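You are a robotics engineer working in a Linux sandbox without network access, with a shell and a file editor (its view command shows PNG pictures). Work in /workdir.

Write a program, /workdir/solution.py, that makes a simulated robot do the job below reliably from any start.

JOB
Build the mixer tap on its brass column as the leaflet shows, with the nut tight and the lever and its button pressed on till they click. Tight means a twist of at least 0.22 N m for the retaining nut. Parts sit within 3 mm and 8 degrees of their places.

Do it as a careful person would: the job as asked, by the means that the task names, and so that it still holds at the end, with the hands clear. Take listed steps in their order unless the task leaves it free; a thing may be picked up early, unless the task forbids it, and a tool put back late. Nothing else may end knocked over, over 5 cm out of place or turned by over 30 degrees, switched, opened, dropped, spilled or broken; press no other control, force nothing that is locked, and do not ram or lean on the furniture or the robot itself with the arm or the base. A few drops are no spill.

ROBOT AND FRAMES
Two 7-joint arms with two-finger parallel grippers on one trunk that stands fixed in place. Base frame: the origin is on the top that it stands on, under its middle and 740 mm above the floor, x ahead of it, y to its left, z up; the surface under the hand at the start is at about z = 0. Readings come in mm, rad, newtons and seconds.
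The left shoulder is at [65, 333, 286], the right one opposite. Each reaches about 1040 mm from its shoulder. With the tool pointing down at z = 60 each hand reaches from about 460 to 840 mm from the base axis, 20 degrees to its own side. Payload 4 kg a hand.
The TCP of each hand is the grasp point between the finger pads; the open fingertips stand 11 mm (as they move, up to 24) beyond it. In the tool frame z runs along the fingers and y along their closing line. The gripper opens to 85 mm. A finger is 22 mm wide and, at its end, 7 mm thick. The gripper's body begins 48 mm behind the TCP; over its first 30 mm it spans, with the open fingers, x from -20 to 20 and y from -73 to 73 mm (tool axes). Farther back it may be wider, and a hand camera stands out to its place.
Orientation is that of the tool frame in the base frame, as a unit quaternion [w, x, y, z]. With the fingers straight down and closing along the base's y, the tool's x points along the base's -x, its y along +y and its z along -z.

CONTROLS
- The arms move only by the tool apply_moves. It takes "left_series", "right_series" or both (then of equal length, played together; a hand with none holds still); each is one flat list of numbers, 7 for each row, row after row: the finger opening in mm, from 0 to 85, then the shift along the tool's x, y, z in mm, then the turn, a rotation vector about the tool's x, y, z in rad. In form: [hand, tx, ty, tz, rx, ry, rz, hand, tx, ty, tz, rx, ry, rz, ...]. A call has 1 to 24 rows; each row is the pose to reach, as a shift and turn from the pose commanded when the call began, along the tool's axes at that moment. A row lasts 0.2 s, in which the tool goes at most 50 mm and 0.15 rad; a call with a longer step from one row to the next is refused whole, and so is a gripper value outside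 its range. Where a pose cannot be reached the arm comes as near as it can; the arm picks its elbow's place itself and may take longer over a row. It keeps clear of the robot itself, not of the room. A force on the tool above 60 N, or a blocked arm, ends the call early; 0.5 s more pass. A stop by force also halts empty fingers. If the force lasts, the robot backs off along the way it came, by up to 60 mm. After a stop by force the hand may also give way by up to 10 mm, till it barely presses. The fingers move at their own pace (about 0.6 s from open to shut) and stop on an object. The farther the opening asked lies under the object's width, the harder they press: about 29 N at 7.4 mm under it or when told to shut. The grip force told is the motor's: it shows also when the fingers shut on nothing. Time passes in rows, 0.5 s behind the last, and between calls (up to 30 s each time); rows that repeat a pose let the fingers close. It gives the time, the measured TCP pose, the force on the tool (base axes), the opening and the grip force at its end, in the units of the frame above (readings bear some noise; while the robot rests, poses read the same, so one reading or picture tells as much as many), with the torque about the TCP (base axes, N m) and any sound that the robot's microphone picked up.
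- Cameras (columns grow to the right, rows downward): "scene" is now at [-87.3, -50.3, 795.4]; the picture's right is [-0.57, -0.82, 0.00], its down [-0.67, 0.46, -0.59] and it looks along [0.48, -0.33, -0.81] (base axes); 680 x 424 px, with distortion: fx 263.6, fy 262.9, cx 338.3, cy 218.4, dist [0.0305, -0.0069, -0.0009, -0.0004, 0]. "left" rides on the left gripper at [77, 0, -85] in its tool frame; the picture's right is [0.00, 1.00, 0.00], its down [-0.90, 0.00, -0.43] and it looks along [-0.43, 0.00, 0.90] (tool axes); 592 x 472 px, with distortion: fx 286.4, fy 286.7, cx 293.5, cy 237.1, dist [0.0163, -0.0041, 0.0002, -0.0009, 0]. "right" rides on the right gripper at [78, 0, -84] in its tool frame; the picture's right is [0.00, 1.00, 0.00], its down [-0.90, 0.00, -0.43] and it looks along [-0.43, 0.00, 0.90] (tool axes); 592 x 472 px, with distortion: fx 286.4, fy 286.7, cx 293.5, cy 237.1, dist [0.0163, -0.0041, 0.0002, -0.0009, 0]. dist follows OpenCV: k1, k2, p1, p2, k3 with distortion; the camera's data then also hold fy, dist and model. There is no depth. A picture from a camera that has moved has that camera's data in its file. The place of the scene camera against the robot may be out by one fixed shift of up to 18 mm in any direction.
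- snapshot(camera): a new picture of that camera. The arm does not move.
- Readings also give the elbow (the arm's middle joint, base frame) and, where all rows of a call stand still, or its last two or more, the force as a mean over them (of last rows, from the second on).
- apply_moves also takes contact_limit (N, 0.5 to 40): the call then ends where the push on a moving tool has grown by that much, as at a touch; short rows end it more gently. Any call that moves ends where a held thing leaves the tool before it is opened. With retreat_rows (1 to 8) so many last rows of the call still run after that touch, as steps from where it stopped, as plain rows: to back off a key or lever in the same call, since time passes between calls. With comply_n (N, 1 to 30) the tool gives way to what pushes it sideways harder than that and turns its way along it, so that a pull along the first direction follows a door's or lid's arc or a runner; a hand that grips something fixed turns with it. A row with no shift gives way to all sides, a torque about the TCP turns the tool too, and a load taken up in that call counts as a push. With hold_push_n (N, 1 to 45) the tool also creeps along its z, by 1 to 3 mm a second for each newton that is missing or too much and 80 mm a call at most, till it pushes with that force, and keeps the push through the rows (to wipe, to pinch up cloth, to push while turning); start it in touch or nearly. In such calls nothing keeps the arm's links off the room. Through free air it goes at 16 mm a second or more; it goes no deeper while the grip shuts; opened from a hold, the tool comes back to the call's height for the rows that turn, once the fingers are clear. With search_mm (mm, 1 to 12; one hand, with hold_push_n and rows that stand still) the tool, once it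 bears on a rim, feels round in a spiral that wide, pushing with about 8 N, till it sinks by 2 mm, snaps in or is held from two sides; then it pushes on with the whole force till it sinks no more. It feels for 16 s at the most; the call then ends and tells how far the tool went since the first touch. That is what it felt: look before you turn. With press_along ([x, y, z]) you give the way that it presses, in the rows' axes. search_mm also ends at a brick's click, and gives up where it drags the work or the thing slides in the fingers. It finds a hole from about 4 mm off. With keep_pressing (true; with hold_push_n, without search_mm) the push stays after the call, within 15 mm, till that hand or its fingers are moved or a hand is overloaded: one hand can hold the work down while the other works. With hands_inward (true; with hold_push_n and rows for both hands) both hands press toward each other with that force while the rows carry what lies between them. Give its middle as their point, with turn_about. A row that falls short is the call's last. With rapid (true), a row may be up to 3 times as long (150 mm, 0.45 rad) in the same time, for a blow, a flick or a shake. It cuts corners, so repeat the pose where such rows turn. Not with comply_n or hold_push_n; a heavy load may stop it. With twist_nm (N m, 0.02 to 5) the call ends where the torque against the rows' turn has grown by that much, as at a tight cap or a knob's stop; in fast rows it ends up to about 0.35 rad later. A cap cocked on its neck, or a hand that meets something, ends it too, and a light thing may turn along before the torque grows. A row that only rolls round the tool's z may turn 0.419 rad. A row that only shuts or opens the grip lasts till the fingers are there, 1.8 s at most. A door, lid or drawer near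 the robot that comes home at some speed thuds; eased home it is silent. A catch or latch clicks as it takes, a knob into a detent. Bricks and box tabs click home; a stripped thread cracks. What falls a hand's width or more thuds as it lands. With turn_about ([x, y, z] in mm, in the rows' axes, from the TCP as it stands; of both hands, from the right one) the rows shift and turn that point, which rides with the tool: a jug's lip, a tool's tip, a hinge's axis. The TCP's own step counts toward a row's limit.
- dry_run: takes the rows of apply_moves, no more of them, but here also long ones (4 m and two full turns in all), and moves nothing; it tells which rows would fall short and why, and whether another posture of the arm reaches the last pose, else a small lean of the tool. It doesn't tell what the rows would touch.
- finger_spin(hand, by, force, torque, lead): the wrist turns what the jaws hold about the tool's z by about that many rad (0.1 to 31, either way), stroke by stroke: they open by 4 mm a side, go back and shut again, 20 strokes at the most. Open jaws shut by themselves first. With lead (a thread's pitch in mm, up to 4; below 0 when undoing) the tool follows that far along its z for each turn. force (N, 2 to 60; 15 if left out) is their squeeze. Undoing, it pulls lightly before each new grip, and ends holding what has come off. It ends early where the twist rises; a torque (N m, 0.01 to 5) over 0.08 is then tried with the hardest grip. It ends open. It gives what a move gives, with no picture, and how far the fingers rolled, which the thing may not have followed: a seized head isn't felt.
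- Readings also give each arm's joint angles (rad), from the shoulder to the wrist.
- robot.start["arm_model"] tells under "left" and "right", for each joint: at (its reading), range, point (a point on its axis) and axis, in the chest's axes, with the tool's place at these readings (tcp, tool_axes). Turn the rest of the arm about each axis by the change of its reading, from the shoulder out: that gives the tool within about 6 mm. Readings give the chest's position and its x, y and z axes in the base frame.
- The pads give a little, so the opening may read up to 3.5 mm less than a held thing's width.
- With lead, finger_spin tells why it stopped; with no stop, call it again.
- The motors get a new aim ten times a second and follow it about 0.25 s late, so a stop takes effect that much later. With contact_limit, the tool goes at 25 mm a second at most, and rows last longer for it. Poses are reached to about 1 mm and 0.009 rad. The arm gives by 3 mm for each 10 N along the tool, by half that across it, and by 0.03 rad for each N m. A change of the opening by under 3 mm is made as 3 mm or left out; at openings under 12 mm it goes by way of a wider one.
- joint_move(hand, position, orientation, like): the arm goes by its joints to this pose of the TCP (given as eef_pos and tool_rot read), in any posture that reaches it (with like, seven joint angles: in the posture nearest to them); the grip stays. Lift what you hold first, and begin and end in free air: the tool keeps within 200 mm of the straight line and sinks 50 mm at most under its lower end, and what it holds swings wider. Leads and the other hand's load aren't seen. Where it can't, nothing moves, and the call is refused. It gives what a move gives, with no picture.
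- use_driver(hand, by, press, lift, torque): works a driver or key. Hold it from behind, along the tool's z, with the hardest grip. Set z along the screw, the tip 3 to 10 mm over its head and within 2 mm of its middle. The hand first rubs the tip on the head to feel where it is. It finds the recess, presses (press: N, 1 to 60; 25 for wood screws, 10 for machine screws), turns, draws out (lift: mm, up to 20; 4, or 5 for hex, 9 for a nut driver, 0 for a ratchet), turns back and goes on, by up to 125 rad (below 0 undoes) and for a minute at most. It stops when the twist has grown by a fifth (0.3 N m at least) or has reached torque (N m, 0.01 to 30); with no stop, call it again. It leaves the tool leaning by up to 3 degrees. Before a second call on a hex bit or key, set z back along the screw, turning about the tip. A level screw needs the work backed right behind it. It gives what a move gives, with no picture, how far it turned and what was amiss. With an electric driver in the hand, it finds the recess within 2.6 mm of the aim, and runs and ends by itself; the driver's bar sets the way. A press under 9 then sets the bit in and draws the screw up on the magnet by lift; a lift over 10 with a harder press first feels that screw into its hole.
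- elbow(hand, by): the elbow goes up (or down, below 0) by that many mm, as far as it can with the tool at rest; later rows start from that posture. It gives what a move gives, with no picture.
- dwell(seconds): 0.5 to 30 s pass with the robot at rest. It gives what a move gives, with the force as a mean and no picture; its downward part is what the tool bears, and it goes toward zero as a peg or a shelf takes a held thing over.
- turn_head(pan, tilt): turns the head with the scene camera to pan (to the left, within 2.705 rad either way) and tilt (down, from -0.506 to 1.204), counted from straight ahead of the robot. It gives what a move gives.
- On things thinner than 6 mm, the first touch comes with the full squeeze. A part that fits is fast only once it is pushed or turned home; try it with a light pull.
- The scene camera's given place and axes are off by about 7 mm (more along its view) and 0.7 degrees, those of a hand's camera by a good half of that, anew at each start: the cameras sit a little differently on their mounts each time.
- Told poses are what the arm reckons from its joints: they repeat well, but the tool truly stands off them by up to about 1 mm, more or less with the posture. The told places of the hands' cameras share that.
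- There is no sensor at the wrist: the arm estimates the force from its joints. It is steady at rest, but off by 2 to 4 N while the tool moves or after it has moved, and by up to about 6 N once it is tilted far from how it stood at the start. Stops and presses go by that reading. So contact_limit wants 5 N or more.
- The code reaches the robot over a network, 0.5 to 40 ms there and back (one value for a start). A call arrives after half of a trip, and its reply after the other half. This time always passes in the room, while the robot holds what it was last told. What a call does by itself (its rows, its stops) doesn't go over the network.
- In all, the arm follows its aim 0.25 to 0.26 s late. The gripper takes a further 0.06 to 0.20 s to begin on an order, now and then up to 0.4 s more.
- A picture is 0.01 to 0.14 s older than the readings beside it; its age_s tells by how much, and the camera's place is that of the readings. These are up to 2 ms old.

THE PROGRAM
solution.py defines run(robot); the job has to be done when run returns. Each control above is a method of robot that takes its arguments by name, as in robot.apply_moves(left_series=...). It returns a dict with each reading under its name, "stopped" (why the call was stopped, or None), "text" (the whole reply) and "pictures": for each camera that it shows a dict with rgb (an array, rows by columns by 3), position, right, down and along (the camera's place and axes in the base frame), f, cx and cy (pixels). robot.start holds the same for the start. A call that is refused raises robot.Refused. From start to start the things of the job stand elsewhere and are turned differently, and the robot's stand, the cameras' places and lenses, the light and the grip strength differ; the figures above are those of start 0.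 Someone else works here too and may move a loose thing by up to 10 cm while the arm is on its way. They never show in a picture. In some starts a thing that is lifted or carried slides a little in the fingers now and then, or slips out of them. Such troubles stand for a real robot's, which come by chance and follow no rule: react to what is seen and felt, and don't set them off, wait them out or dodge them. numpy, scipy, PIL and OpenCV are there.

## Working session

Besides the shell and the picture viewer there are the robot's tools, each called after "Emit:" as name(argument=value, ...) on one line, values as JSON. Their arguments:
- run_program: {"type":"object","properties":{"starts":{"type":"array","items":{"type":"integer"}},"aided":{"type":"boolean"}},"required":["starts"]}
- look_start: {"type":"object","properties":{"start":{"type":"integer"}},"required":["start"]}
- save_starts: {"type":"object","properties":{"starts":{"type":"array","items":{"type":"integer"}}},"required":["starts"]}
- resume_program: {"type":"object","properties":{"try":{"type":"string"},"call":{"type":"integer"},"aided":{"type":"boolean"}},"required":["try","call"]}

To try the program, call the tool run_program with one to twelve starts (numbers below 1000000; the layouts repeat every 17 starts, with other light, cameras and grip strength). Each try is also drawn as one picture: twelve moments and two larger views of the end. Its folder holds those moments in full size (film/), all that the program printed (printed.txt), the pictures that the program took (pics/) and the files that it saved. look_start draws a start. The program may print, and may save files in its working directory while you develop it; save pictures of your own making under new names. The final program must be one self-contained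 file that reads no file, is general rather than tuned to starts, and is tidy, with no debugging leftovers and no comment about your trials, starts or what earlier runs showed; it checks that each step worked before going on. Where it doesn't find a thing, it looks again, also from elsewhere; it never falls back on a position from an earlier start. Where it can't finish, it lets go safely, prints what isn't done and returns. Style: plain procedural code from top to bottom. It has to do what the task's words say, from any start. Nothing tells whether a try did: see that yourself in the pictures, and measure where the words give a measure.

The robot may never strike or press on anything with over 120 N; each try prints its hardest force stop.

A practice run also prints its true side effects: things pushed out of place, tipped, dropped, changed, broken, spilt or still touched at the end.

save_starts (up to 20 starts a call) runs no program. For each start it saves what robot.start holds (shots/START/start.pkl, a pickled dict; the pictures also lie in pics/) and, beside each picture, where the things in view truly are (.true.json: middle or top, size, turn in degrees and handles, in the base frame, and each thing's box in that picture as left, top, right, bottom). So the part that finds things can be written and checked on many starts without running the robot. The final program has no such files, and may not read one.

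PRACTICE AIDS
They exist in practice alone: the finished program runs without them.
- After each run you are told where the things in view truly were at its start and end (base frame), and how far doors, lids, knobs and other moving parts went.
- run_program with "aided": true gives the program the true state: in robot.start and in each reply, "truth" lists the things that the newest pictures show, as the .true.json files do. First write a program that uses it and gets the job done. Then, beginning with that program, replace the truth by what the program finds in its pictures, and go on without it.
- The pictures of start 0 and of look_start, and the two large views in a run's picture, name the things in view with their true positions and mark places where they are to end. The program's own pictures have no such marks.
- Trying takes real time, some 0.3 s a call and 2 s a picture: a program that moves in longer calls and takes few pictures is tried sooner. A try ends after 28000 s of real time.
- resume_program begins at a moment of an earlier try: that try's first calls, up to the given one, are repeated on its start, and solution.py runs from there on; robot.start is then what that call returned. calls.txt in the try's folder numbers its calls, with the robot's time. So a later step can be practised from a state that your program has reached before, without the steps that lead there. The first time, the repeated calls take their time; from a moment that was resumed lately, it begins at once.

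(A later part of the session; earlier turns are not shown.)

Emit:
run_program(starts=[12,5], aided=true)

```text
start 12: the program ran to its end; ended at 355 s after 206 calls; force stops 0; side effects: mixer spout is still touched; picture: runs/024_start12/film.png
truly, at the start (base frame, mm): foot ring middle [256.0, 257.0, 6.0], turned -141.0 degrees; glide ring middle [215.0, 409.0, 4.0], turned 38.0 degrees; swivel spout middle [237.0, 32.0, 28.0], turned -51.0 degrees; glide ring middle [176.0, -172.0, 4.0], turned 1.0 degrees; mixer cartridge middle [422.0, -273.0, 35.0], turned -109.0 degrees; limiter ring middle [146.0, 199.0, 5.0], turned 63.0 degrees; cover dome middle [378.0, -183.0, 22.0], turned 155.0 degrees; retaining nut middle [309.0, -475.0, 15.0], turned -6.0 degrees; tap lever middle [315.0, -301.0, 17.0], turned 29.0 degrees; cover button middle [142.0, -256.0, 8.0], turned -163.0 degrees; leaflet middle [608.0, -65.0, 133.0], turned -88.0 degrees; spout rest middle [395.0, 237.0, 23.0], turned 0.0 degrees
truly, at the end (base frame, mm): foot ring middle [385.0, -35.0, 26.0], turned 177.0 degrees; glide ring middle [215.0, 409.0, 4.0], turned 38.0 degrees; swivel spout middle [315.0, -30.0, 128.0], turned -97.0 degrees; glide ring middle [385.0, -35.0, 36.0], turned 45.0 degrees; mixer cartridge middle [422.0, -273.0, 35.0], turned -109.0 degrees; limiter ring middle [146.0, 199.0, 5.0], turned 63.0 degrees; cover dome middle [378.0, -183.0, 22.0], turned 155.0 degrees; retaining nut middle [309.0, -475.0, 15.0], turned -6.0 degrees; tap lever middle [315.0, -301.0, 17.0], turned 29.0 degrees; cover button middle [142.0, -256.0, 8.0], turned -163.0 degrees; leaflet middle [608.0, -65.0, 133.0], turned -88.0 degrees; spout rest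 middle [395.0, 237.0, 23.0], turned 0.0 degrees; filter cartridge middle [285.0, 535.0, 48.0], turned 25.0 degrees; filter cartridge middle [355.0, 605.0, 48.0], turned 50.0 degrees; filter cartridge middle [255.0, 625.0, 48.0], turned 0.0 degrees
. -3.] tilt 9 3 yaw -2
 lowered True 28.2
 searched 25.4 
 held [-1.03  8.49 -0.17 -0.03] 0.04 of 0.47 w 20.4
  T hold [  1.9  10.5 -61.2] tilt 2 59 yaw 8
 lowered True 26.9
 searched 26.7 
 held [-2.4   8.68 -0.15 -0.03] 0.02 of 0.47 w 20.4
  T hold [  3.8   9.6 -58. ] tilt 1 59 yaw 8
 lowered True 26.8
 searched 27.4 
FAILED the spout does not go on
calls 206 pics 45 q3 0.278 t 354.5 real 546

























































































































































































































































































































































































































































































































































































































































































































































































































































































































































































































































































































































































































































































































































































































































































































































































































































































































































































































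


























































































































































































































































































































































.

start 5: the program ran to its end; ended at 540 s after 310 calls; force stops 0; side effects: none; picture: runs/024_start5/film.png
truly, at the start (base frame, mm): foot ring middle [218.0, -336.0, 6.0], turned 83.0 degrees; glide ring middle [371.0, -286.0, 4.0], turned -101.0 degrees; swivel spout middle [410.0, 0.0, 28.0], turned 65.0 degrees; glide ring middle [278.0, -631.0, 4.0], turned -133.0 degrees; mixer cartridge middle [371.0, -653.0, 35.0], turned 37.0 degrees; limiter ring middle [142.0, -203.0, 5.0], turned -24.0 degrees; cover dome middle [268.0, -444.0, 22.0], turned -18.0 degrees; retaining nut middle [327.0, -795.0, 15.0], turned -130.0 degrees; tap lever middle [262.0, -543.0, 17.0], turned -100.0 degrees; cover button middle [421.0, -548.0, 8.0], turned -85.0 degrees; spout rest middle [425.0, -119.0, 23.0], turned -6.0 degrees; filter cartridge middle [285.0, 135.0, 48.0], turned 25.0 degrees; filter cartridge middle [355.0, 205.0, 48.0], turned 50.0 degrees
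truly, at the end (base frame, mm): foot ring middle [385.0, -435.0, 26.0], turned 16.0 degrees; glide ring middle [385.0, -435.0, 87.0], turned -77.0 degrees; swivel spout middle [311.0, -436.0, 78.0], turned -89.0 degrees; glide ring middle [386.0, -435.0, 36.0], turned -87.0 degrees; mixer cartridge middle [383.0, -435.0, 117.0], turned -90.0 degrees; limiter ring middle [385.0, -435.0, 126.0], turned -94.0 degrees; cover dome middle [268.0, -444.0, 22.0], turned -18.0 degrees; retaining nut middle [385.0, -435.0, 106.0], turned -125.0 degrees; tap lever middle [262.0, -543.0, 17.0], turned -100.0 degrees; cover button middle [421.0, -548.0, 8.0], turned -85.0 degrees; filter housing middle [395.0, 397.0, 93.0], turned -90.0 degrees; stained cartridge middle [395.0, 397.0, 82.0], turned -10.0 degrees; filter housing middle [395.0, 492.0, 93.0], turned -90.0 degrees; stained cartridge middle [395.0, 492.0, 82.0], turned -10.0 degrees; filter cartridge middle [355.0, 205.0, 48.0], turned 50.0 degrees; leaflet middle [604.0, -389.0, 133.0], turned -92.0 degrees
f 0.69 w 33.1
  T hold [-0.5 -0.1  0.7] tilt 0 1 
 lowered True 0.8
== dome call 252 t 466.3 q3 0.604
 inspect dome [ 266. -445.   -0.] []
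 inspect dome [ 363. -267.   -0.] []
 inspect dome [ 288. -628.   -0.] []
 inspect dome [ 258. -637.   -0.] []
 inspect dome [ 272. -574.   -0.] []
 inspect dome [ 266. -445.   -0.] []
FAILED the dome was not found
calls 310 pics 69 q3 1.157 t 540.0 real 868




















































































































































































































































































































































































































































































































































































































































































































































































































































































































































































































































































































































































































































































































































































































































































































































































































































































































































































































































































































































































































































































































































































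.
```

```bash
cd /workdir && ls && wc -l src/*.py
```

```text
cal.pkl
dev.py
ed.py
lib0.py
main0.py
mk.sh
mont.py
pics
runs
shots
show.py
solution.py
src
start0
t_cal.py
t_cal2.py
t_close.py
t_col.py
t_colr.py
t_fit2.py
t_geo.py
t_geo2.py
t_geo3.py
t_geo4.py
t_kin.py
t_map.py
t_pl.py
t_plan.py
t_ring.py
t_sight.py
t_spot.py
t_survey.py
v
    67 src/a_head.py
    61 src/b_arm.py
   122 src/c_move.py
   110 src/d_cam.py
   133 src/e_fit.py
    54 src/f_plate.py
    95 src/g_parts.py
   138 src/h_room.py
   270 src/i_find.py
   107 src/j_grasp.py
   153 src/k_handle.py
   122 src/l_build.py
    60 src/m_start.py
    25 src/t1.py
    88 src/t2.py
    98 src/t3.py
    96 src/t3lib.py
   111 src/t4.py
    52 src/z_dev.py
  1962 total
```

```bash
cd /workdir && cat src/a_head.py src/b_arm.py src/c_move.py src/d_cam.py
```

```text
"""Builds the mixer tap on its brass column. Lengths are in mm, angles in rad, forces in N."""
from itertools import islice, product

import cv2
import numpy as np
from scipy.optimize import least_squares
from scipy.spatial.transform import Rotation

HANDS = ("left", "right")
UP = np.array([0.0, 0.0, 1.0])
WRIST = 309.5                   # from the wrist's middle to the TCP
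UPPER_ARM, FOREARM = 420.8, 314.3

state = {}                      # the robot, its last reply and all that has been found out


class Trouble(Exception):
    """A step did not work out."""


# ---------------------------------------------------------------- geometry

def turn(rotvec):
    return Rotation.from_rotvec(np.asarray(rotvec, float)).as_matrix()


def rotvec(matrix):
    return Rotation.from_matrix(matrix).as_rotvec()


def unit(vector):
    return np.asarray(vector, float) / np.linalg.norm(vector)


def wrap(angle):
    return (angle + np.pi) % (2 * np.pi) - np.pi


def heading(angle):
    return np.array([np.cos(angle), np.sin(angle), 0.0])


def bearing(vector):
    return float(np.arctan2(vector[1], vector[0]))


def compose(outer, inner):
    """A pose (position and axes) given within another one."""
    return outer[0] + outer[1] @ inner[0], outer[1] @ inner[1]


def inverse(frame):
    return -frame[1].T @ frame[0], frame[1].T


def raised(frame, height):
    return frame[0] + height * UP, frame[1]


def backed(tool, distance):
    return tool[0] - distance * tool[1][:, 2], tool[1]


def down(yaw, lean=0.0):
    """Tool axes with the fingers down and the camera toward yaw; lean tips the wrist toward the camera."""
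    return turn(yaw * UP) @ turn([0, lean, 0]) @ np.diag([1.0, -1.0, -1.0])


# ---------------------------------------------------------------- the arms

def pose(hand):
    w, x, y, z = state["reply"][hand + "_tool_rot"]
    return np.array(state["reply"][hand + "_eef_pos"], float), Rotation.from_quat([x, y, z, w]).as_matrix()


def joints(hand):
    return np.array(state["reply"][hand + "_joint angles"], float)


def shoulder(hand):
    base = state["model"][hand]["point"][0]
    return np.array([base[0], base[1], 0.0]) + state["chest"]


def fingertip(opening):
    """How far the fingertips stand beyond the TCP."""
    return float(np.interp(opening, [0, 25, 45, 65, 85], [24.1, 23.9, 21.7, 17.6, 10.8]))


def forward(hand, angles):
    """Tool position and axes, and the joints' points and axes, for seven joint angles."""
    model = state["model"][hand]
    steps = Rotation.from_rotvec(np.array(model["axis"]) * (angles - model["at"])[:, None]).as_matrix()
    axes, shift, points, directions = np.eye(3), state["chest"], [], []
    for point, axis, step in zip(np.array(model["point"]), np.array(model["axis"]), steps):
        points.append(axes @ point + shift)
        directions.append(axes @ axis)
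        axes = axes @ step
        shift = points[-1] - axes @ point
    tool = axes @ np.array(model["tool_axes"]).T
    return axes @ model["tcp"] + shift, tool, np.array(points), np.array(directions)


def posture(hand, position, axes):
    """Joint angles with the elbow straight above the line from shoulder to wrist, or None if out of reach."""
    reach = position - WRIST * axes[:, 2] - shoulder(hand)
    span = np.linalg.norm(reach)
    if not 252 < span < 715:
        return None
    side = 1 if hand == "right" else -1
    bend = np.arccos((span ** 2 - UPPER_ARM ** 2 - FOREARM ** 2) / (2 * UPPER_ARM * FOREARM))
    raised = np.arccos(reach[2] / span) - np.arcsin(FOREARM * np.sin(bend) / span)
    roll = wrap(bearing(axes[:, 0]) - bearing(reach))
    angles = np.array([side * bearing(reach), raised, 0, bend, 0, np.pi - raised - bend, side * roll])
    free = [0, 1, 3, 4, 5, 6]
    for _ in range(25):
        tcp, tool, points, directions = forward(hand, angles)
        error = np.concatenate([(position - tcp) / 300, rotvec(axes @ tool.T)])
        if np.linalg.norm(error) < 2e-3:
            angles = wrap(angles)
            limits = np.array(state["model"][hand]["range"])
            inside = (angles > limits[:, 0] + 0.03) & (angles < limits[:, 1] - 0.03)
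            return angles if inside.all() else None
        slope = np.vstack([np.cross(directions, tcp - points).T / 300, directions.T])[:, free]
        step = np.linalg.solve(slope.T @ slope + 1e-4 * np.eye(6), slope.T @ error)
        angles[free] += step / max(1.0, np.abs(step).max() / 0.5)
    return None


def call(name, **arguments):
    """Uses one control of the robot and keeps its reply."""
    reply = getattr(state["robot"], name)(**arguments)
    if "t" in reply:
        state["reply"] = reply
    if "snap" in str(reply.get("heard")):
        state["clicks"] += 1
    trace(name, reply) #DBG
    return reply


def series(hand, start, poses, opening):
    position, axes = start
    rows, twist = [], np.zeros(3)
    for row_position, row_axes in poses:
        short = rotvec(axes.T @ row_axes)
        long = short - 2 * np.pi * short / max(np.linalg.norm(short), 1e-9)
        twist = long if np.linalg.norm(long - twist) < np.linalg.norm(short - twist) else short
        rows.append([opening, *(axes.T @ (row_position - position)), *twist])
    return {hand + "_series": [float(number) for row in rows for number in row]}


def follow(hand, poses, opening=None, **options):
    """Plays a list of tool poses, in as many calls as it takes. Returns why it was stopped, or None."""
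    if opening is not None:
        state["opening"][hand] = opening
    start = pose(hand)
    for first in range(0, len(poses), 20):
        chunk = poses[first:first + 20]
        reply = call("apply_moves", **series(hand, start, chunk, state["opening"][hand]), **options)
        if reply["stopped"]:
            return reply["stopped"]
        start = chunk[-1]
    return None


def line(start, end, step=35.0):
    twist = rotvec(start[1].T @ end[1])
    count = int(np.ceil(max(np.linalg.norm(end[0] - start[0]) / step, np.linalg.norm(twist) / 0.13, 1)))
    return [(start[0] + (end[0] - start[0]) * part, start[1] @ turn(twist * part))
            for part in np.arange(1, count + 1) / count]


def move(hand, position, axes=None, opening=None, step=35.0, **options):
    """Moves the tool along a straight line."""
    start = pose(hand)
    end = (np.asarray(position, float), start[1] if axes is None else axes)
    return follow(hand, line(start, end, step), opening, **options)


def settle(hand, position, axes):
    """Asks for a pose until the arm has truly come to it."""
    for _ in range(3):
        here, tool = pose(hand)
        if np.linalg.norm(here - position) < 0.4 and np.linalg.norm(rotvec(axes @ tool.T)) < 0.006:
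            return
        stop = follow(hand, line((here, tool), (position, axes), 10) + [(position, axes)])
        if stop:
            raise Trouble("the %s arm was stopped: %s" % (hand, stop))


def set_opening(hand, opening):
    follow(hand, [pose(hand)] * 3, opening)
    return state["reply"][hand + "_width"]


def reposture(hand, position, axes):
    """Goes to a pose by the joints, ending with the elbow up."""
    x, y, z, w = Rotation.from_matrix(axes).as_quat()
    angles = posture(hand, position, axes)
    if angles is None:
        raise Trouble("the %s arm cannot reach %s" % (hand, np.round(position)))
    try:
        call("joint_move", hand=hand, position=[float(v) for v in position], orientation=[w, x, y, z],
             like=[float(v) for v in angles])
    except state["robot"].Refused as refusal:
        raise Trouble("the %s arm found no way: %s" % (hand, refusal))


def polar(hand, position, axes):
    """A pose as wrist place (from the shoulder), roll against the arm's plane, and the remaining lean."""
    reach = position - WRIST * axes[:, 2] - shoulder(hand)
    lean = np.cross(-UP, axes[:, 2])
    lean = lean * np.arccos(np.clip(-axes[2, 2], -1, 1)) / max(np.linalg.norm(lean), 1e-9)
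    yaw = bearing((turn(-lean) @ axes)[:, 0])
    return reach, wrap(yaw - bearing(reach)), turn(-yaw * UP) @ lean


def swing(hand, start, end):
    """Poses from start to end that keep the wrist off the shoulder and the last joint off its stop."""
    (reach0, roll0, lean0), (reach1, roll1, lean1) = polar(hand, *start), polar(hand, *end)
    if np.linalg.norm(start[0] - pose(hand)[0]) < 400 and abs(roll0) > 2.2:
        told = joints(hand)[6] * (1 if hand == "right" else -1)
        roll0 = told + wrap(roll0 - told) if abs(told) > 1.6 else roll0
    radius0, radius1 = np.hypot(*reach0[:2]), np.hypot(*reach1[:2])
    dense = []
    for part in np.linspace(0, 1, 300):
        azimuth = bearing(reach0) + part * (bearing(reach1) - bearing(reach0))
        chord = reach0 + part * (reach1 - reach0)
        radius = max(chord @ heading(azimuth), min(radius0 + part * (radius1 - radius0), 300))
        yaw = azimuth + roll0 + part * (roll1 - roll0)
        axes = turn(yaw * UP) @ turn(lean0 + part * (lean1 - lean0)) @ down(0)
        dense.append((shoulder(hand) + radius * heading(azimuth) + chord[2] * UP + WRIST * axes[:, 2], axes))
    poses, last = [], dense[0]
    for here in dense[1:-1]:
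        if np.linalg.norm(here[0] - last[0]) > 32 or np.linalg.norm(rotvec(last[1].T @ here[1])) > 0.115:
            poses.append(here)
            last = here
    return poses + [end]


def in_reach(hand, poses):
    """Asks the robot whether the arm can follow these poses from where it is."""
    picks = np.unique(np.linspace(0, len(poses) - 1, 24).round().astype(int))
    try:
        reply = call("dry_run", **series(hand, pose(hand), [poses[i] for i in picks], state["opening"][hand]))
    except state["robot"].Refused as refusal:
        dbg('REFUSED',str(refusal)[:100]) #DBG
        return False
    if "fall short" in reply["text"]: dbg(reply['text'][:200]) #DBG
    return "fall short" not in reply["text"]

# ---------------------------------------------------------------- cameras

CAMERA_PLACE, CAMERA_TILT = np.array([77.0, 0.0, -85.0]), 0.445     # of a hand's camera, in the tool frame


def as_view(camera, picture):
    """A picture with all that is needed to measure in it."""
    view = {"camera": camera, "rgb": np.asarray(picture["rgb"]),
            "told": (np.array(picture["position"], float),
                     np.column_stack([picture["right"], picture["down"], picture["along"]])),
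            "lens": np.array([[picture["f"], 0, picture["cx"]], [0, picture["fy"], picture["cy"]], [0, 0, 1.0]]),
            "dist": np.array(picture["dist"], float)}
    if camera in HANDS:
        view["tool"], view["width"] = pose(camera), state["reply"][camera + "_width"]
    note(view) #DBG
    return view


def look(camera):
    return as_view(camera, call("snapshot", camera=camera)["pictures"][camera])


def camera_pose(view, mount=None):
    """The told place and axes of the camera, corrected by how it sits on its mount."""
    mount = state["mount"][view["camera"]] if mount is None else mount
    position, axes = view["told"]
    return position + axes @ mount[:3], axes @ turn(mount[3:])


def project(view, points, mount=None):
    position, axes = camera_pose(view, mount)
    local = (np.asarray(points, float) - position) @ axes
    depth = np.maximum(local[..., 2], 1e-3)
    x, y = np.clip(local[..., 0] / depth, -2, 2), np.clip(local[..., 1] / depth, -2, 2)
    k1, k2, p1, p2 = view["dist"][:4]
    r2 = x * x + y * y
    gain = 1 + k1 * r2 + k2 * r2 * r2
    u = x * gain + 2 * p1 * x * y + p2 * (r2 + 2 * x * x)
    v = y * gain + 2 * p2 * x * y + p1 * (r2 + 2 * y * y)
    lens = view["lens"]
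    return np.stack([lens[0, 0] * u + lens[0, 2], lens[1, 1] * v + lens[1, 2]], axis=-1)


def on_plane(view, pixels, height):
    """Where the rays through these pixels meet a level plane."""
    position, axes = camera_pose(view)
    flat = cv2.undistortPoints(np.array(pixels, float).reshape(-1, 1, 2), view["lens"], view["dist"])[:, 0]
    rays = np.column_stack([flat, np.ones(len(flat))]) @ axes.T
    return position + rays * ((height - position[2]) / np.minimum(rays[:, 2], -1e-3))[:, None]


def sample(image, pixels):
    """The image's values between its pixels; zero outside it."""
    shape = pixels.shape[:-1]
    flat = pixels.reshape(-1, 2).astype(np.float32)
    padded = np.concatenate([flat, np.zeros((-len(flat) % 512, 2), np.float32)]).reshape(-1, 512, 2)
    values = cv2.remap(image, padded, None, cv2.INTER_LINEAR)
    return values.reshape((-1,) + image.shape[2:])[:len(flat)].reshape(shape + image.shape[2:])


def in_sight(view, points):
    """Which points lie inside the picture and are not behind the hand's own fingers."""
    position, axes = camera_pose(view)
    pixels = project(view, points)
    rows, columns = view["rgb"].shape[:2]
    u, v = pixels[..., 0], pixels[..., 1]
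    inside = (u > 2) & (u < columns - 3) & (v > 2) & (v < rows - 3) & ((points - position) @ axes[:, 2] > 20)
    if view["camera"] in HANDS:
        tcp, tool = view["tool"]
        eye, local = (position - tcp) @ tool, (points - tcp) @ tool
        gap, tip = view["width"] / 2, fingertip(view["width"])
        for x in (12, 0, -12):
            part = (eye[0] - x) / np.maximum(eye[0] - local[..., 0], 1e-3)
            aside, depth = np.abs(eye[1] + part * (local[..., 1] - eye[1])), eye[2] + part * (local[..., 2] - eye[2])
            finger = (aside > gap - 1.5) & (depth < tip + 2) & ((aside < gap + 11) | (depth < tip - 16))
            inside &= ~((part < 1) & (finger | (depth < -30)))
    return inside


def ground(x_range, y_range, pitch, height):
    xs, ys = np.meshgrid(np.arange(*x_range, pitch), np.arange(*y_range, pitch), indexing="ij")
    return np.stack([xs, ys, np.full(xs.shape, float(height))], axis=-1)


def colours(view):
    """Per pixel: brightness, redness and blueness, as logarithms against the green of the bench."""
    if "colours" not in view:
        logs = np.log(cv2.GaussianBlur(view["rgb"].astype(np.float32), (0, 0), 0.7) + 6)
        tint = np.dstack([logs.mean(axis=2), logs[..., 0] - logs[..., 1], logs[..., 2] - logs[..., 1]])
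        points = ground((-60, 560), (-1200, 800), 5, 0).reshape(-1, 3)
        seen = sample(cv2.blur(tint, (3, 3)), project(view, points[in_sight(view, points)]))
        seen = seen[(seen[:, 1] + seen[:, 2] < -0.16) & (seen[:, 1] < 0.15) & (seen[:, 2] < 0.05)
                    & (seen[:, 1] > -0.5) & (seen[:, 2] > -0.6)]
        bench = state.get("bench", {}).get(view["camera"], np.array([4.7, -0.17, -0.23]))
        if len(seen) > 400:
            counts, reds, blues = np.histogram2d(seen[:, 1], seen[:, 2], 65, [[-0.5, 0.15], [-0.6, 0.05]])
            i, j = np.unravel_index(cv2.GaussianBlur(counts, (0, 0), 2).argmax(), counts.shape)
            bench = np.median(seen[np.hypot(seen[:, 1] - reds[i], seen[:, 2] - blues[j]) < 0.06], axis=0)
            state.setdefault("bench", {})[view["camera"]] = bench
        view["bench"], view["colours"] = bench, tint - bench.astype(np.float32)
    return view["colours"]


def peaks(score, spacing, least):
    """Indices of the local maxima above a least value, the best first."""
    tops = cv2.dilate(score, np.ones((2 * spacing + 1,) * 2, np.uint8))
    found = np.argwhere((score >= tops) & (score > least))
    return [tuple(index) for index in found[np.argsort(-score[tuple(found.T)])]]
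```

```bash
cd /workdir && cat src/e_fit.py src/f_plate.py src/g_parts.py
```

```text
# ---------------------------------------------------------------- fitting outlines to pictures
# An outline is an array with a row for each edge point: the point, the edge's direction, and the change of colour
# (red, green, blue and greyness) that is expected across the edge, from its right side to its left.


def edge_rows(points, directions, change):
    points = np.asarray(points, float)
    change = np.pad(unit(change), (0, 4 - len(change)))
    return np.hstack([points, np.broadcast_to(directions, points.shape), np.tile(change, (len(points), 1))])


def circle(radius, height, change, middle=(0, 0), count=48):
    """A level circle; change is the colour inside it less that outside it."""
    angles = np.arange(count) * 2 * np.pi / count
    cos, sin = np.cos(angles), np.sin(angles)
    points = np.column_stack([middle[0] + radius * cos, middle[1] + radius * sin, np.full(count, height)])
    return edge_rows(points, np.column_stack([-sin, cos, 0 * cos]), change)


def stroke(start, end, change, count=8):
    return edge_rows(np.linspace(start, end, count), unit(np.subtract(end, start)), change)


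def flanks(eye, start, end, radius, change, count=8):
    """The two outer edges of a round bar as the eye sees them; change is the bar's colour less that beside it."""
    start, end = np.array(start, float), np.array(end, float)
    along = unit(end - start)
    toward = eye - start - along * ((eye - start) @ along)
    near = min(radius / max(np.linalg.norm(toward), 1e-9), 1.0)
    toward = unit(toward + 1e-9)
    forth, aside = radius * near * toward, radius * np.sqrt(1 - near ** 2) * np.cross(along, toward)
    return np.vstack([stroke(start + forth + aside, end + forth + aside, change, count),
                      stroke(end + forth - aside, start + forth - aside, change, count)])


def drum(eye, radius, low, high, change):
    """The silhouette of a cylinder about the z axis."""
    top, bottom = circle(radius, high, change), circle(radius, low, change)
    near = top[:, :2] @ eye[:2] > radius ** 2
    rows = [top[near != (eye[2] > high)], bottom[near != (eye[2] < low)]]
    count = int(np.hypot(*eye[:2]) / np.linalg.norm(eye) * (high - low) / 2.5)
    if near.any() and count > 1:
        rows.append(flanks(eye, (0, 0, low), (0, 0, high), radius, change, count))
    return np.vstack(rows)


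def behind(points, eye, radius, low, high):
    """Which points an upright cylinder about the z axis hides from the eye."""
    along = eye - points
    rise = np.where(np.abs(along[:, 2]) < 1e-6, 1e-6, along[:, 2])
    enter, leave = np.sort([(low - points[:, 2]) / rise, (high - points[:, 2]) / rise], axis=0)
    enter, leave = np.maximum(enter, 0), np.minimum(leave, 1)
    nearest = -np.sum(points[:, :2] * along[:, :2], axis=1) / np.maximum(np.sum(along[:, :2] ** 2, axis=1), 1e-9)
    gap = np.linalg.norm(points[:, :2] + along[:, :2] * np.clip(nearest, enter, leave)[:, None], axis=1)
    return (leave > enter + 1e-6) & (gap < radius)


def shades(view):
    """The picture, scaled so that the bench reads 1 in every colour, with a fourth layer for how grey it is."""
    if "shades" not in view:
        red, blue = colours(view)[..., 1], colours(view)[..., 2]
        grey = np.clip(red / 0.17, 0, 1) * np.clip((blue + 0.2) / 0.15, 0, 1) * np.clip((0.42 - red) / 0.12, 0, 1)
        level, red, blue = view["bench"]
        bench = np.exp(level - (red + blue) / 3 + np.array([red, 0, blue]))
        layers = np.dstack([(view["rgb"] + 6.0) / bench, 0.5 * grey]).astype(np.float32)
        view["shades"] = cv2.GaussianBlur(layers, (0, 0), 0.8)
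    return view["shades"]


def left_of(pixels, ahead):
    """Unit vectors across an edge in the picture, toward its left side."""
    along = ahead - pixels
    along /= np.maximum(np.linalg.norm(along, axis=-1, keepdims=True), 1e-9)
    return np.stack([along[..., 1], -along[..., 0]], axis=-1)


def find_edges(view, pixels, normals, change, reach):
    """For each edge point, the offset along its normal of the best edge within reach, and that edge's strength."""
    offsets = np.arange(-reach - 1.5, reach + 1.6, 0.5)
    profile = sample(shades(view), pixels[:, None] + normals[:, None] * offsets[None, :, None])
    strength = np.maximum(np.sum((profile[:, 4:] - profile[:, :-4]) * change[:, None], axis=-1), 0)
    offsets = offsets[2:-2]
    is_top = (strength[:, 1:-1] >= strength[:, :-2]) & (strength[:, 1:-1] > strength[:, 2:])
    liking = np.sqrt(strength[:, 1:-1]) * is_top * np.exp(-0.5 * (offsets[1:-1] / reach) ** 2)
    rows, best = np.arange(len(pixels)), liking.argmax(axis=1) + 1
    before, top, after = strength[rows, best - 1], strength[rows, best], strength[rows, best + 1]
    fraction = np.clip(0.5 * (after - before) / np.maximum(2 * top - before - after, 1e-6), -0.5, 0.5)
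    return offsets[best] + 0.5 * fraction, top * (liking.max(axis=1) > 0)


def fit(views, outline, placed, guess, reaches, prior=None):
    """Fits numbers so that an outline lies on the edges in the pictures.

    placed(numbers, view) gives the outline's position and axes and the camera's mount; outline(eye) gives the edges
    seen from a place in the outline's own frame. Returns the numbers and the share of edge points that were met.
    """
    numbers = np.array(guess, float)

    def pixels_of(values, view, points):
        position, axes, mount = placed(values, view)
        return project(view, position + points @ axes.T, mount)

    def misses(values):
        parts = [weight * np.sum((pixels_of(values, view, points) - found) * normals, axis=1)
                 for view, points, found, normals, weight in edges]
        return np.concatenate(parts)

    for reach in reaches:
        edges = []
        for view in views:
            position, axes, mount = placed(numbers, view)
            rows = outline(axes.T @ (camera_pose(view, mount)[0] - position))
            rows = rows[in_sight(view, position + rows[:, :3] @ axes.T)]
            if len(rows):
                pixels = pixels_of(numbers, view, rows[:, :3])
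                normals = left_of(pixels, pixels_of(numbers, view, rows[:, :3] + 0.1 * rows[:, 3:6]))
                offsets, strength = find_edges(view, pixels, normals, rows[:, 6:], reach)
                weight = np.clip((strength - 0.04) / 0.12, 0, 1)
                edges.append((view, rows[:, :3], pixels + normals * offsets[:, None], normals, weight))
        if sum(len(edge[1]) for edge in edges) < 12:
            return numbers, 0.0
        for _ in range(4):
            miss = misses(numbers)
            trust = 1 / (1 + (miss / max(0.4, reach / 4)) ** 2)
            slope = np.column_stack([(misses(numbers + 1e-4 * step) - miss) / 1e-4 for step in np.eye(len(numbers))])
            stiffness = 1e-6 + (0 if prior is None else 1 / np.square(prior)) * np.ones(len(numbers))
            numbers -= np.linalg.solve(slope.T @ (trust[:, None] * slope) + np.diag(stiffness),
                                       slope.T @ (trust * miss) + stiffness * (numbers - guess))
    weight = np.concatenate([edge[4] for edge in edges])
    state['dbg_edges'], state['dbg_miss'] = edges, misses(numbers) #DBG
    return numbers, float(np.mean((np.abs(misses(numbers)) < 0.9 * weight) & (weight > 0.2)))


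# ---------------------------------------------------------------- the plate with the column

PLATE_TOP, DOT_SPAN = 20.0, 54.0


def shifted(image, x, y, pitch):
    """A map of the bench, read x and y mm farther on."""
    return np.roll(image, (-round(x / pitch), -round(y / pitch)), (0, 1))


def spot_plate(view):
    """Score (up to 3), middle and yaw of the best red dot, blue dot and dark triangle on wood."""
    points = ground((150, 620), (-1000, 700), 2.5, PLATE_TOP)
    flat = sample(colours(view), project(view, points)) * in_sight(view, points)[..., None]
    inner = cv2.GaussianBlur(flat, (0, 0), 1.5)
    around = np.median([shifted(inner, *(16 * heading(a)[:2]), 2.5) for a in np.arange(10) * np.pi / 5], axis=0)
    spots = inner - around
    on_wood = (around[..., 1] > 0.25) & (around[..., 2] < -0.15)
    wood = ((inner[..., 1] > 0.25) & (inner[..., 2] < -0.15)).astype(np.float32)
    marks = [spots[..., 1] / 0.45 * (spots[..., 2] > 0.05), spots[..., 2] / 0.9 * (spots[..., 1] < -0.15),
             -spots[..., 0] / 0.3]
    marks = [cv2.GaussianBlur(cv2.dilate(np.clip(mark * on_wood, 0, 1), np.ones((3, 3), np.uint8)), (0, 0), 0.7)
             for mark in marks]
    best = (0.0, None, None)
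    for yaw in np.radians(np.arange(-180, 180, 3)):
        frame = turn(yaw * UP)[:2, :2]
        score = sum(shifted(mark, *(frame @ at), 2.5)
                    for mark, at in zip(marks, ([0, DOT_SPAN], [0, -DOT_SPAN], [-42, 0])))
        score *= sum(shifted(wood, *(frame @ [x, y]), 2.5) for x in (-28, 28) for y in (-62, -40, 40, 62)) / 8
        if score.max() > best[0]:
            best = (float(score.max()), points[np.unravel_index(score.argmax(), score.shape)], float(yaw))
    return best



def plate_outline(eye):
    """The dots, the triangle and the screws, in the plate's frame."""
    corners = [(-51.45, 0, 0), (-37.56, -7.2, 0), (-37.56, 7.2, 0)]
    rows = [circle(8.75, 0, (0, -1, -0.2), (0, DOT_SPAN), 24), circle(8.75, 0, (-1, -0.3, 0.8), (0, -DOT_SPAN), 24)]
    rows += [stroke(corners[i], corners[i - 2], (-1, -0.6, -0.2))[2:-2] for i in range(3)]
    rows += [circle(3.66, 0.7, (0, 0.4, 1), (x, y), 12) for x in (-48, 48) for y in (-68, 68)]
    rows = np.vstack(rows)
    return rows[~behind(rows[:, :3], eye, 25, 0, 82)]


def fit_plate(views, middle, yaw):
    """The plate's middle and yaw, the camera's mount, and the share of the marks' edges that were met."""
    def placed(numbers, view):
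        return np.array([numbers[0], numbers[1], PLATE_TOP]), turn(numbers[2] * UP), numbers[3:]

    numbers, met = fit(views, plate_outline, placed, [middle[0], middle[1], yaw, 0, 0, 0, 0, 0, 0],
                       (12, 8, 5, 3, 2), [300, 300, 30, 15, 15, 15, 0.06, 0.06, 0.06])
    return np.array([numbers[0], numbers[1], 0.0]), numbers[2], numbers[3:], met


# ---------------------------------------------------------------- the parts
# A part's frame has its origin under the middle of its round body, z up its axis and x toward its tube, lug or handle.
# tint: hue, hue range and least depth of its colour; face: inner radius, outer radius and height of its top face;
# grip: its width between the fingers, and how high over its underside the fingertips stay.

GREY, RED, BRASS, BLUE, TEAL = (0.5, 0.7, 0.16), (-0.15, 0.45, 0.6), (-0.85, 0.8, 0.3), (2.0, 0.65, 0.45), (2.85, 0.6, 0.35)
PARTS = {
    "foot ring": dict(tint=GREY, face=(22.7, 28, 11), radius=28.5, height=12, grip=(57, 1.5)),
    "glide ring": dict(tint=GREY, face=(22.5, 28, 7.5), radius=28, height=8, grip=(56, 1.5)),
    "spout": dict(tint=GREY, face=(22.7, 27.3, 42), radius=26.5, height=42, grip=(21, None)),
    "cartridge": dict(tint=BLUE, face=(0, 19, 24), radius=17.5, height=70, grip=(9, 49)),
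    "nut": dict(tint=BRASS, face=(0, 25, 26), radius=25.5, height=30, grip=(51, 8)),
    "limiter ring": dict(tint=RED, face=(12, 16.5, 8), radius=16.5, height=9, grip=(33, 1.5)),
    "dome": dict(tint=GREY, face=(18.4, 26, 42), radius=29, height=43, grip=(58, 12)),
    "lever": dict(tint=GREY, face=(0, 20, 28), radius=21, height=28, grip=(42, 6)),
    "button": dict(tint=TEAL, face=(0, 9, 13), radius=9, height=15, grip=(18, 5)),
}
KEYED = ("spout", "cartridge", "lever")
LIGHTER, DARKER, GREYER = (1, 0.5, 1, 2), (-1, -0.5, -1, -2), (0, 0, 0, 1)
TUBE = np.array([[40, 0, 25.0], [140, 0, 63.0]])
SPOUT_TIP = 0.23                # how far the spout tips forward when it stands on the bench
HANDLE = np.array([[30, 0, 23.5], [88, 0, 32.5]])


def outline_of(name, eye):
    """The edges of a part that can be seen from a place in its own frame."""
    if name == "foot ring":
        rows = [circle(22.7, 10.9, DARKER), circle(27.7, 11.3, LIGHTER)]
    elif name == "glide ring":
        rows = [circle(22.5, 7.2, DARKER), circle(28.3, 7.6, LIGHTER)]
    elif name == "spout":
        rows = [flanks(eye, *TUBE, 8, GREYER, 20)]
        if eye[2] > 42 + 0.5 * np.hypot(*eye[:2]):
            rows += [circle(23.1, 42, DARKER), circle(26.9, 42, LIGHTER)]
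        else:
            rows += [drum(eye, 26, 0, 42, LIGHTER), flanks(eye, (160, 0, 32), (160, 0, 55), 10, LIGHTER, 6)]
    elif name == "cartridge":
        stem = [(4.3, -4.3, 69.6), (4.3, 4.3, 69.6), (-4.3, 4.3, 69.6), (-4.3, -4.3, 69.6)]
        lug = [(18, -3, 20), (21.6, -3, 20), (21.6, 3, 20), (18, 3, 20)]
        body = np.vstack([drum(eye, 17.5, 0, 35.5, (-0.6, -0.4, 1))]
                         + [stroke(lug[i], lug[i + 1], LIGHTER, 5)[1:-1] for i in range(3)])
        neck = drum(eye, 11.6, 35.5, 46.5, (1, 0.5, -0.3))
        rows = [body[~behind(body[:, :3], eye, 17, 0, 35) & ~behind(body[:, :3], eye, 12.5, 35, 47)], neck]
        rows += [stroke(stem[i - 1], stem[i], LIGHTER, 5)[1:-1] for i in range(4)]
    elif name == "nut":
        rows = [circle(12.4, 29.4, (-1, -0.7, 0)), circle(25.5, 29.5, (1, 0.3, -0.3))]
    elif name == "limiter ring":
        rows = [circle(11.9, 7.8, (-1, 0.3, 0)), circle(16.9, 8, (1, -0.3, -0.2))]
    elif name == "dome":
        rows = [circle(18.4, 43, DARKER), circle(27.4, 38.9, LIGHTER)]
    elif name == "lever":
        rows = [circle(5.8, 28, DARKER, count=24), circle(20.5, 27.3, (1, 0, 1), count=36),
                stroke(HANDLE[0] - [0, 9.1, 0], HANDLE[1] - [0, 8.3, 0], (0.4, 0.2, 0.4, 2), 16),
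                stroke(HANDLE[1] + [0, 8.3, 0], HANDLE[0] + [0, 9.1, 0], (0.4, 0.2, 0.4, 2), 16)]
    else:
        rows = [drum(eye, 9.1, 5.5, 13.5, (-1, 0.3, 0.7))]
    return np.vstack(rows)


def likeness(view, tint):
    """Per pixel, from 0 to 1: how well its colour matches a tint."""
    if tint not in view:
        red, blue = colours(view)[..., 1], colours(view)[..., 2]
        hue, spread, least = tint
        depth = np.hypot(red, blue)
        match = np.clip(1.5 * (1 - np.abs(wrap(np.arctan2(blue, red) - hue)) / spread), 0, 1) * np.clip(depth / least, 0, 1)
        if tint == GREY:
            glare = np.clip((colours(view)[..., 0] - 0.4) / 0.2, 0, 1) * (red > 0.08)
            match = np.maximum(match, glare) * np.clip((blue + 0.1) / 0.1, 0, 1) * np.clip((0.5 - depth) / 0.15, 0, 1)
        view[tint] = match.astype(np.float32)
    return view[tint]


def spot(view, tint, face, x_range, y_range):
    """Scores (up to 1) and places of the round faces of this colour and size that the view shows."""
    inner, outer, height = face
    points = ground(x_range, y_range, 2.0, height)
    seen = in_sight(view, points)
    flat = sample(likeness(view, tint), project(view, points)) * seen
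    x, y = np.meshgrid(*[np.arange(-40, 41, 2.0)] * 2, indexing="ij")
    radius, sector = np.hypot(x, y), np.floor(np.arctan2(y, x) / np.pi * 2 + 0.5) % 4

    def mean(image, mask):
        return cv2.filter2D(image, -1, (mask / mask.sum()).astype(np.float32), borderType=cv2.BORDER_CONSTANT)

    band = (radius >= inner) & (radius <= outer)
    arcs = np.array([mean(flat, band & (sector == k)) for k in range(4)])
    beside = mean(flat, (radius > outer + 4) & (radius < outer + 11))
    if inner:
        beside = np.maximum(beside, mean(flat, radius < inner - 3))
    score = (arcs.mean(axis=0) + arcs.min(axis=0)) / 2 - beside
    score *= mean(seen.astype(np.float32), radius < outer + 6) > 0.9
    return [(float(score[index]), points[index] * [1, 1, 0]) for index in peaks(score, 8, 0.15)[:8]]
```

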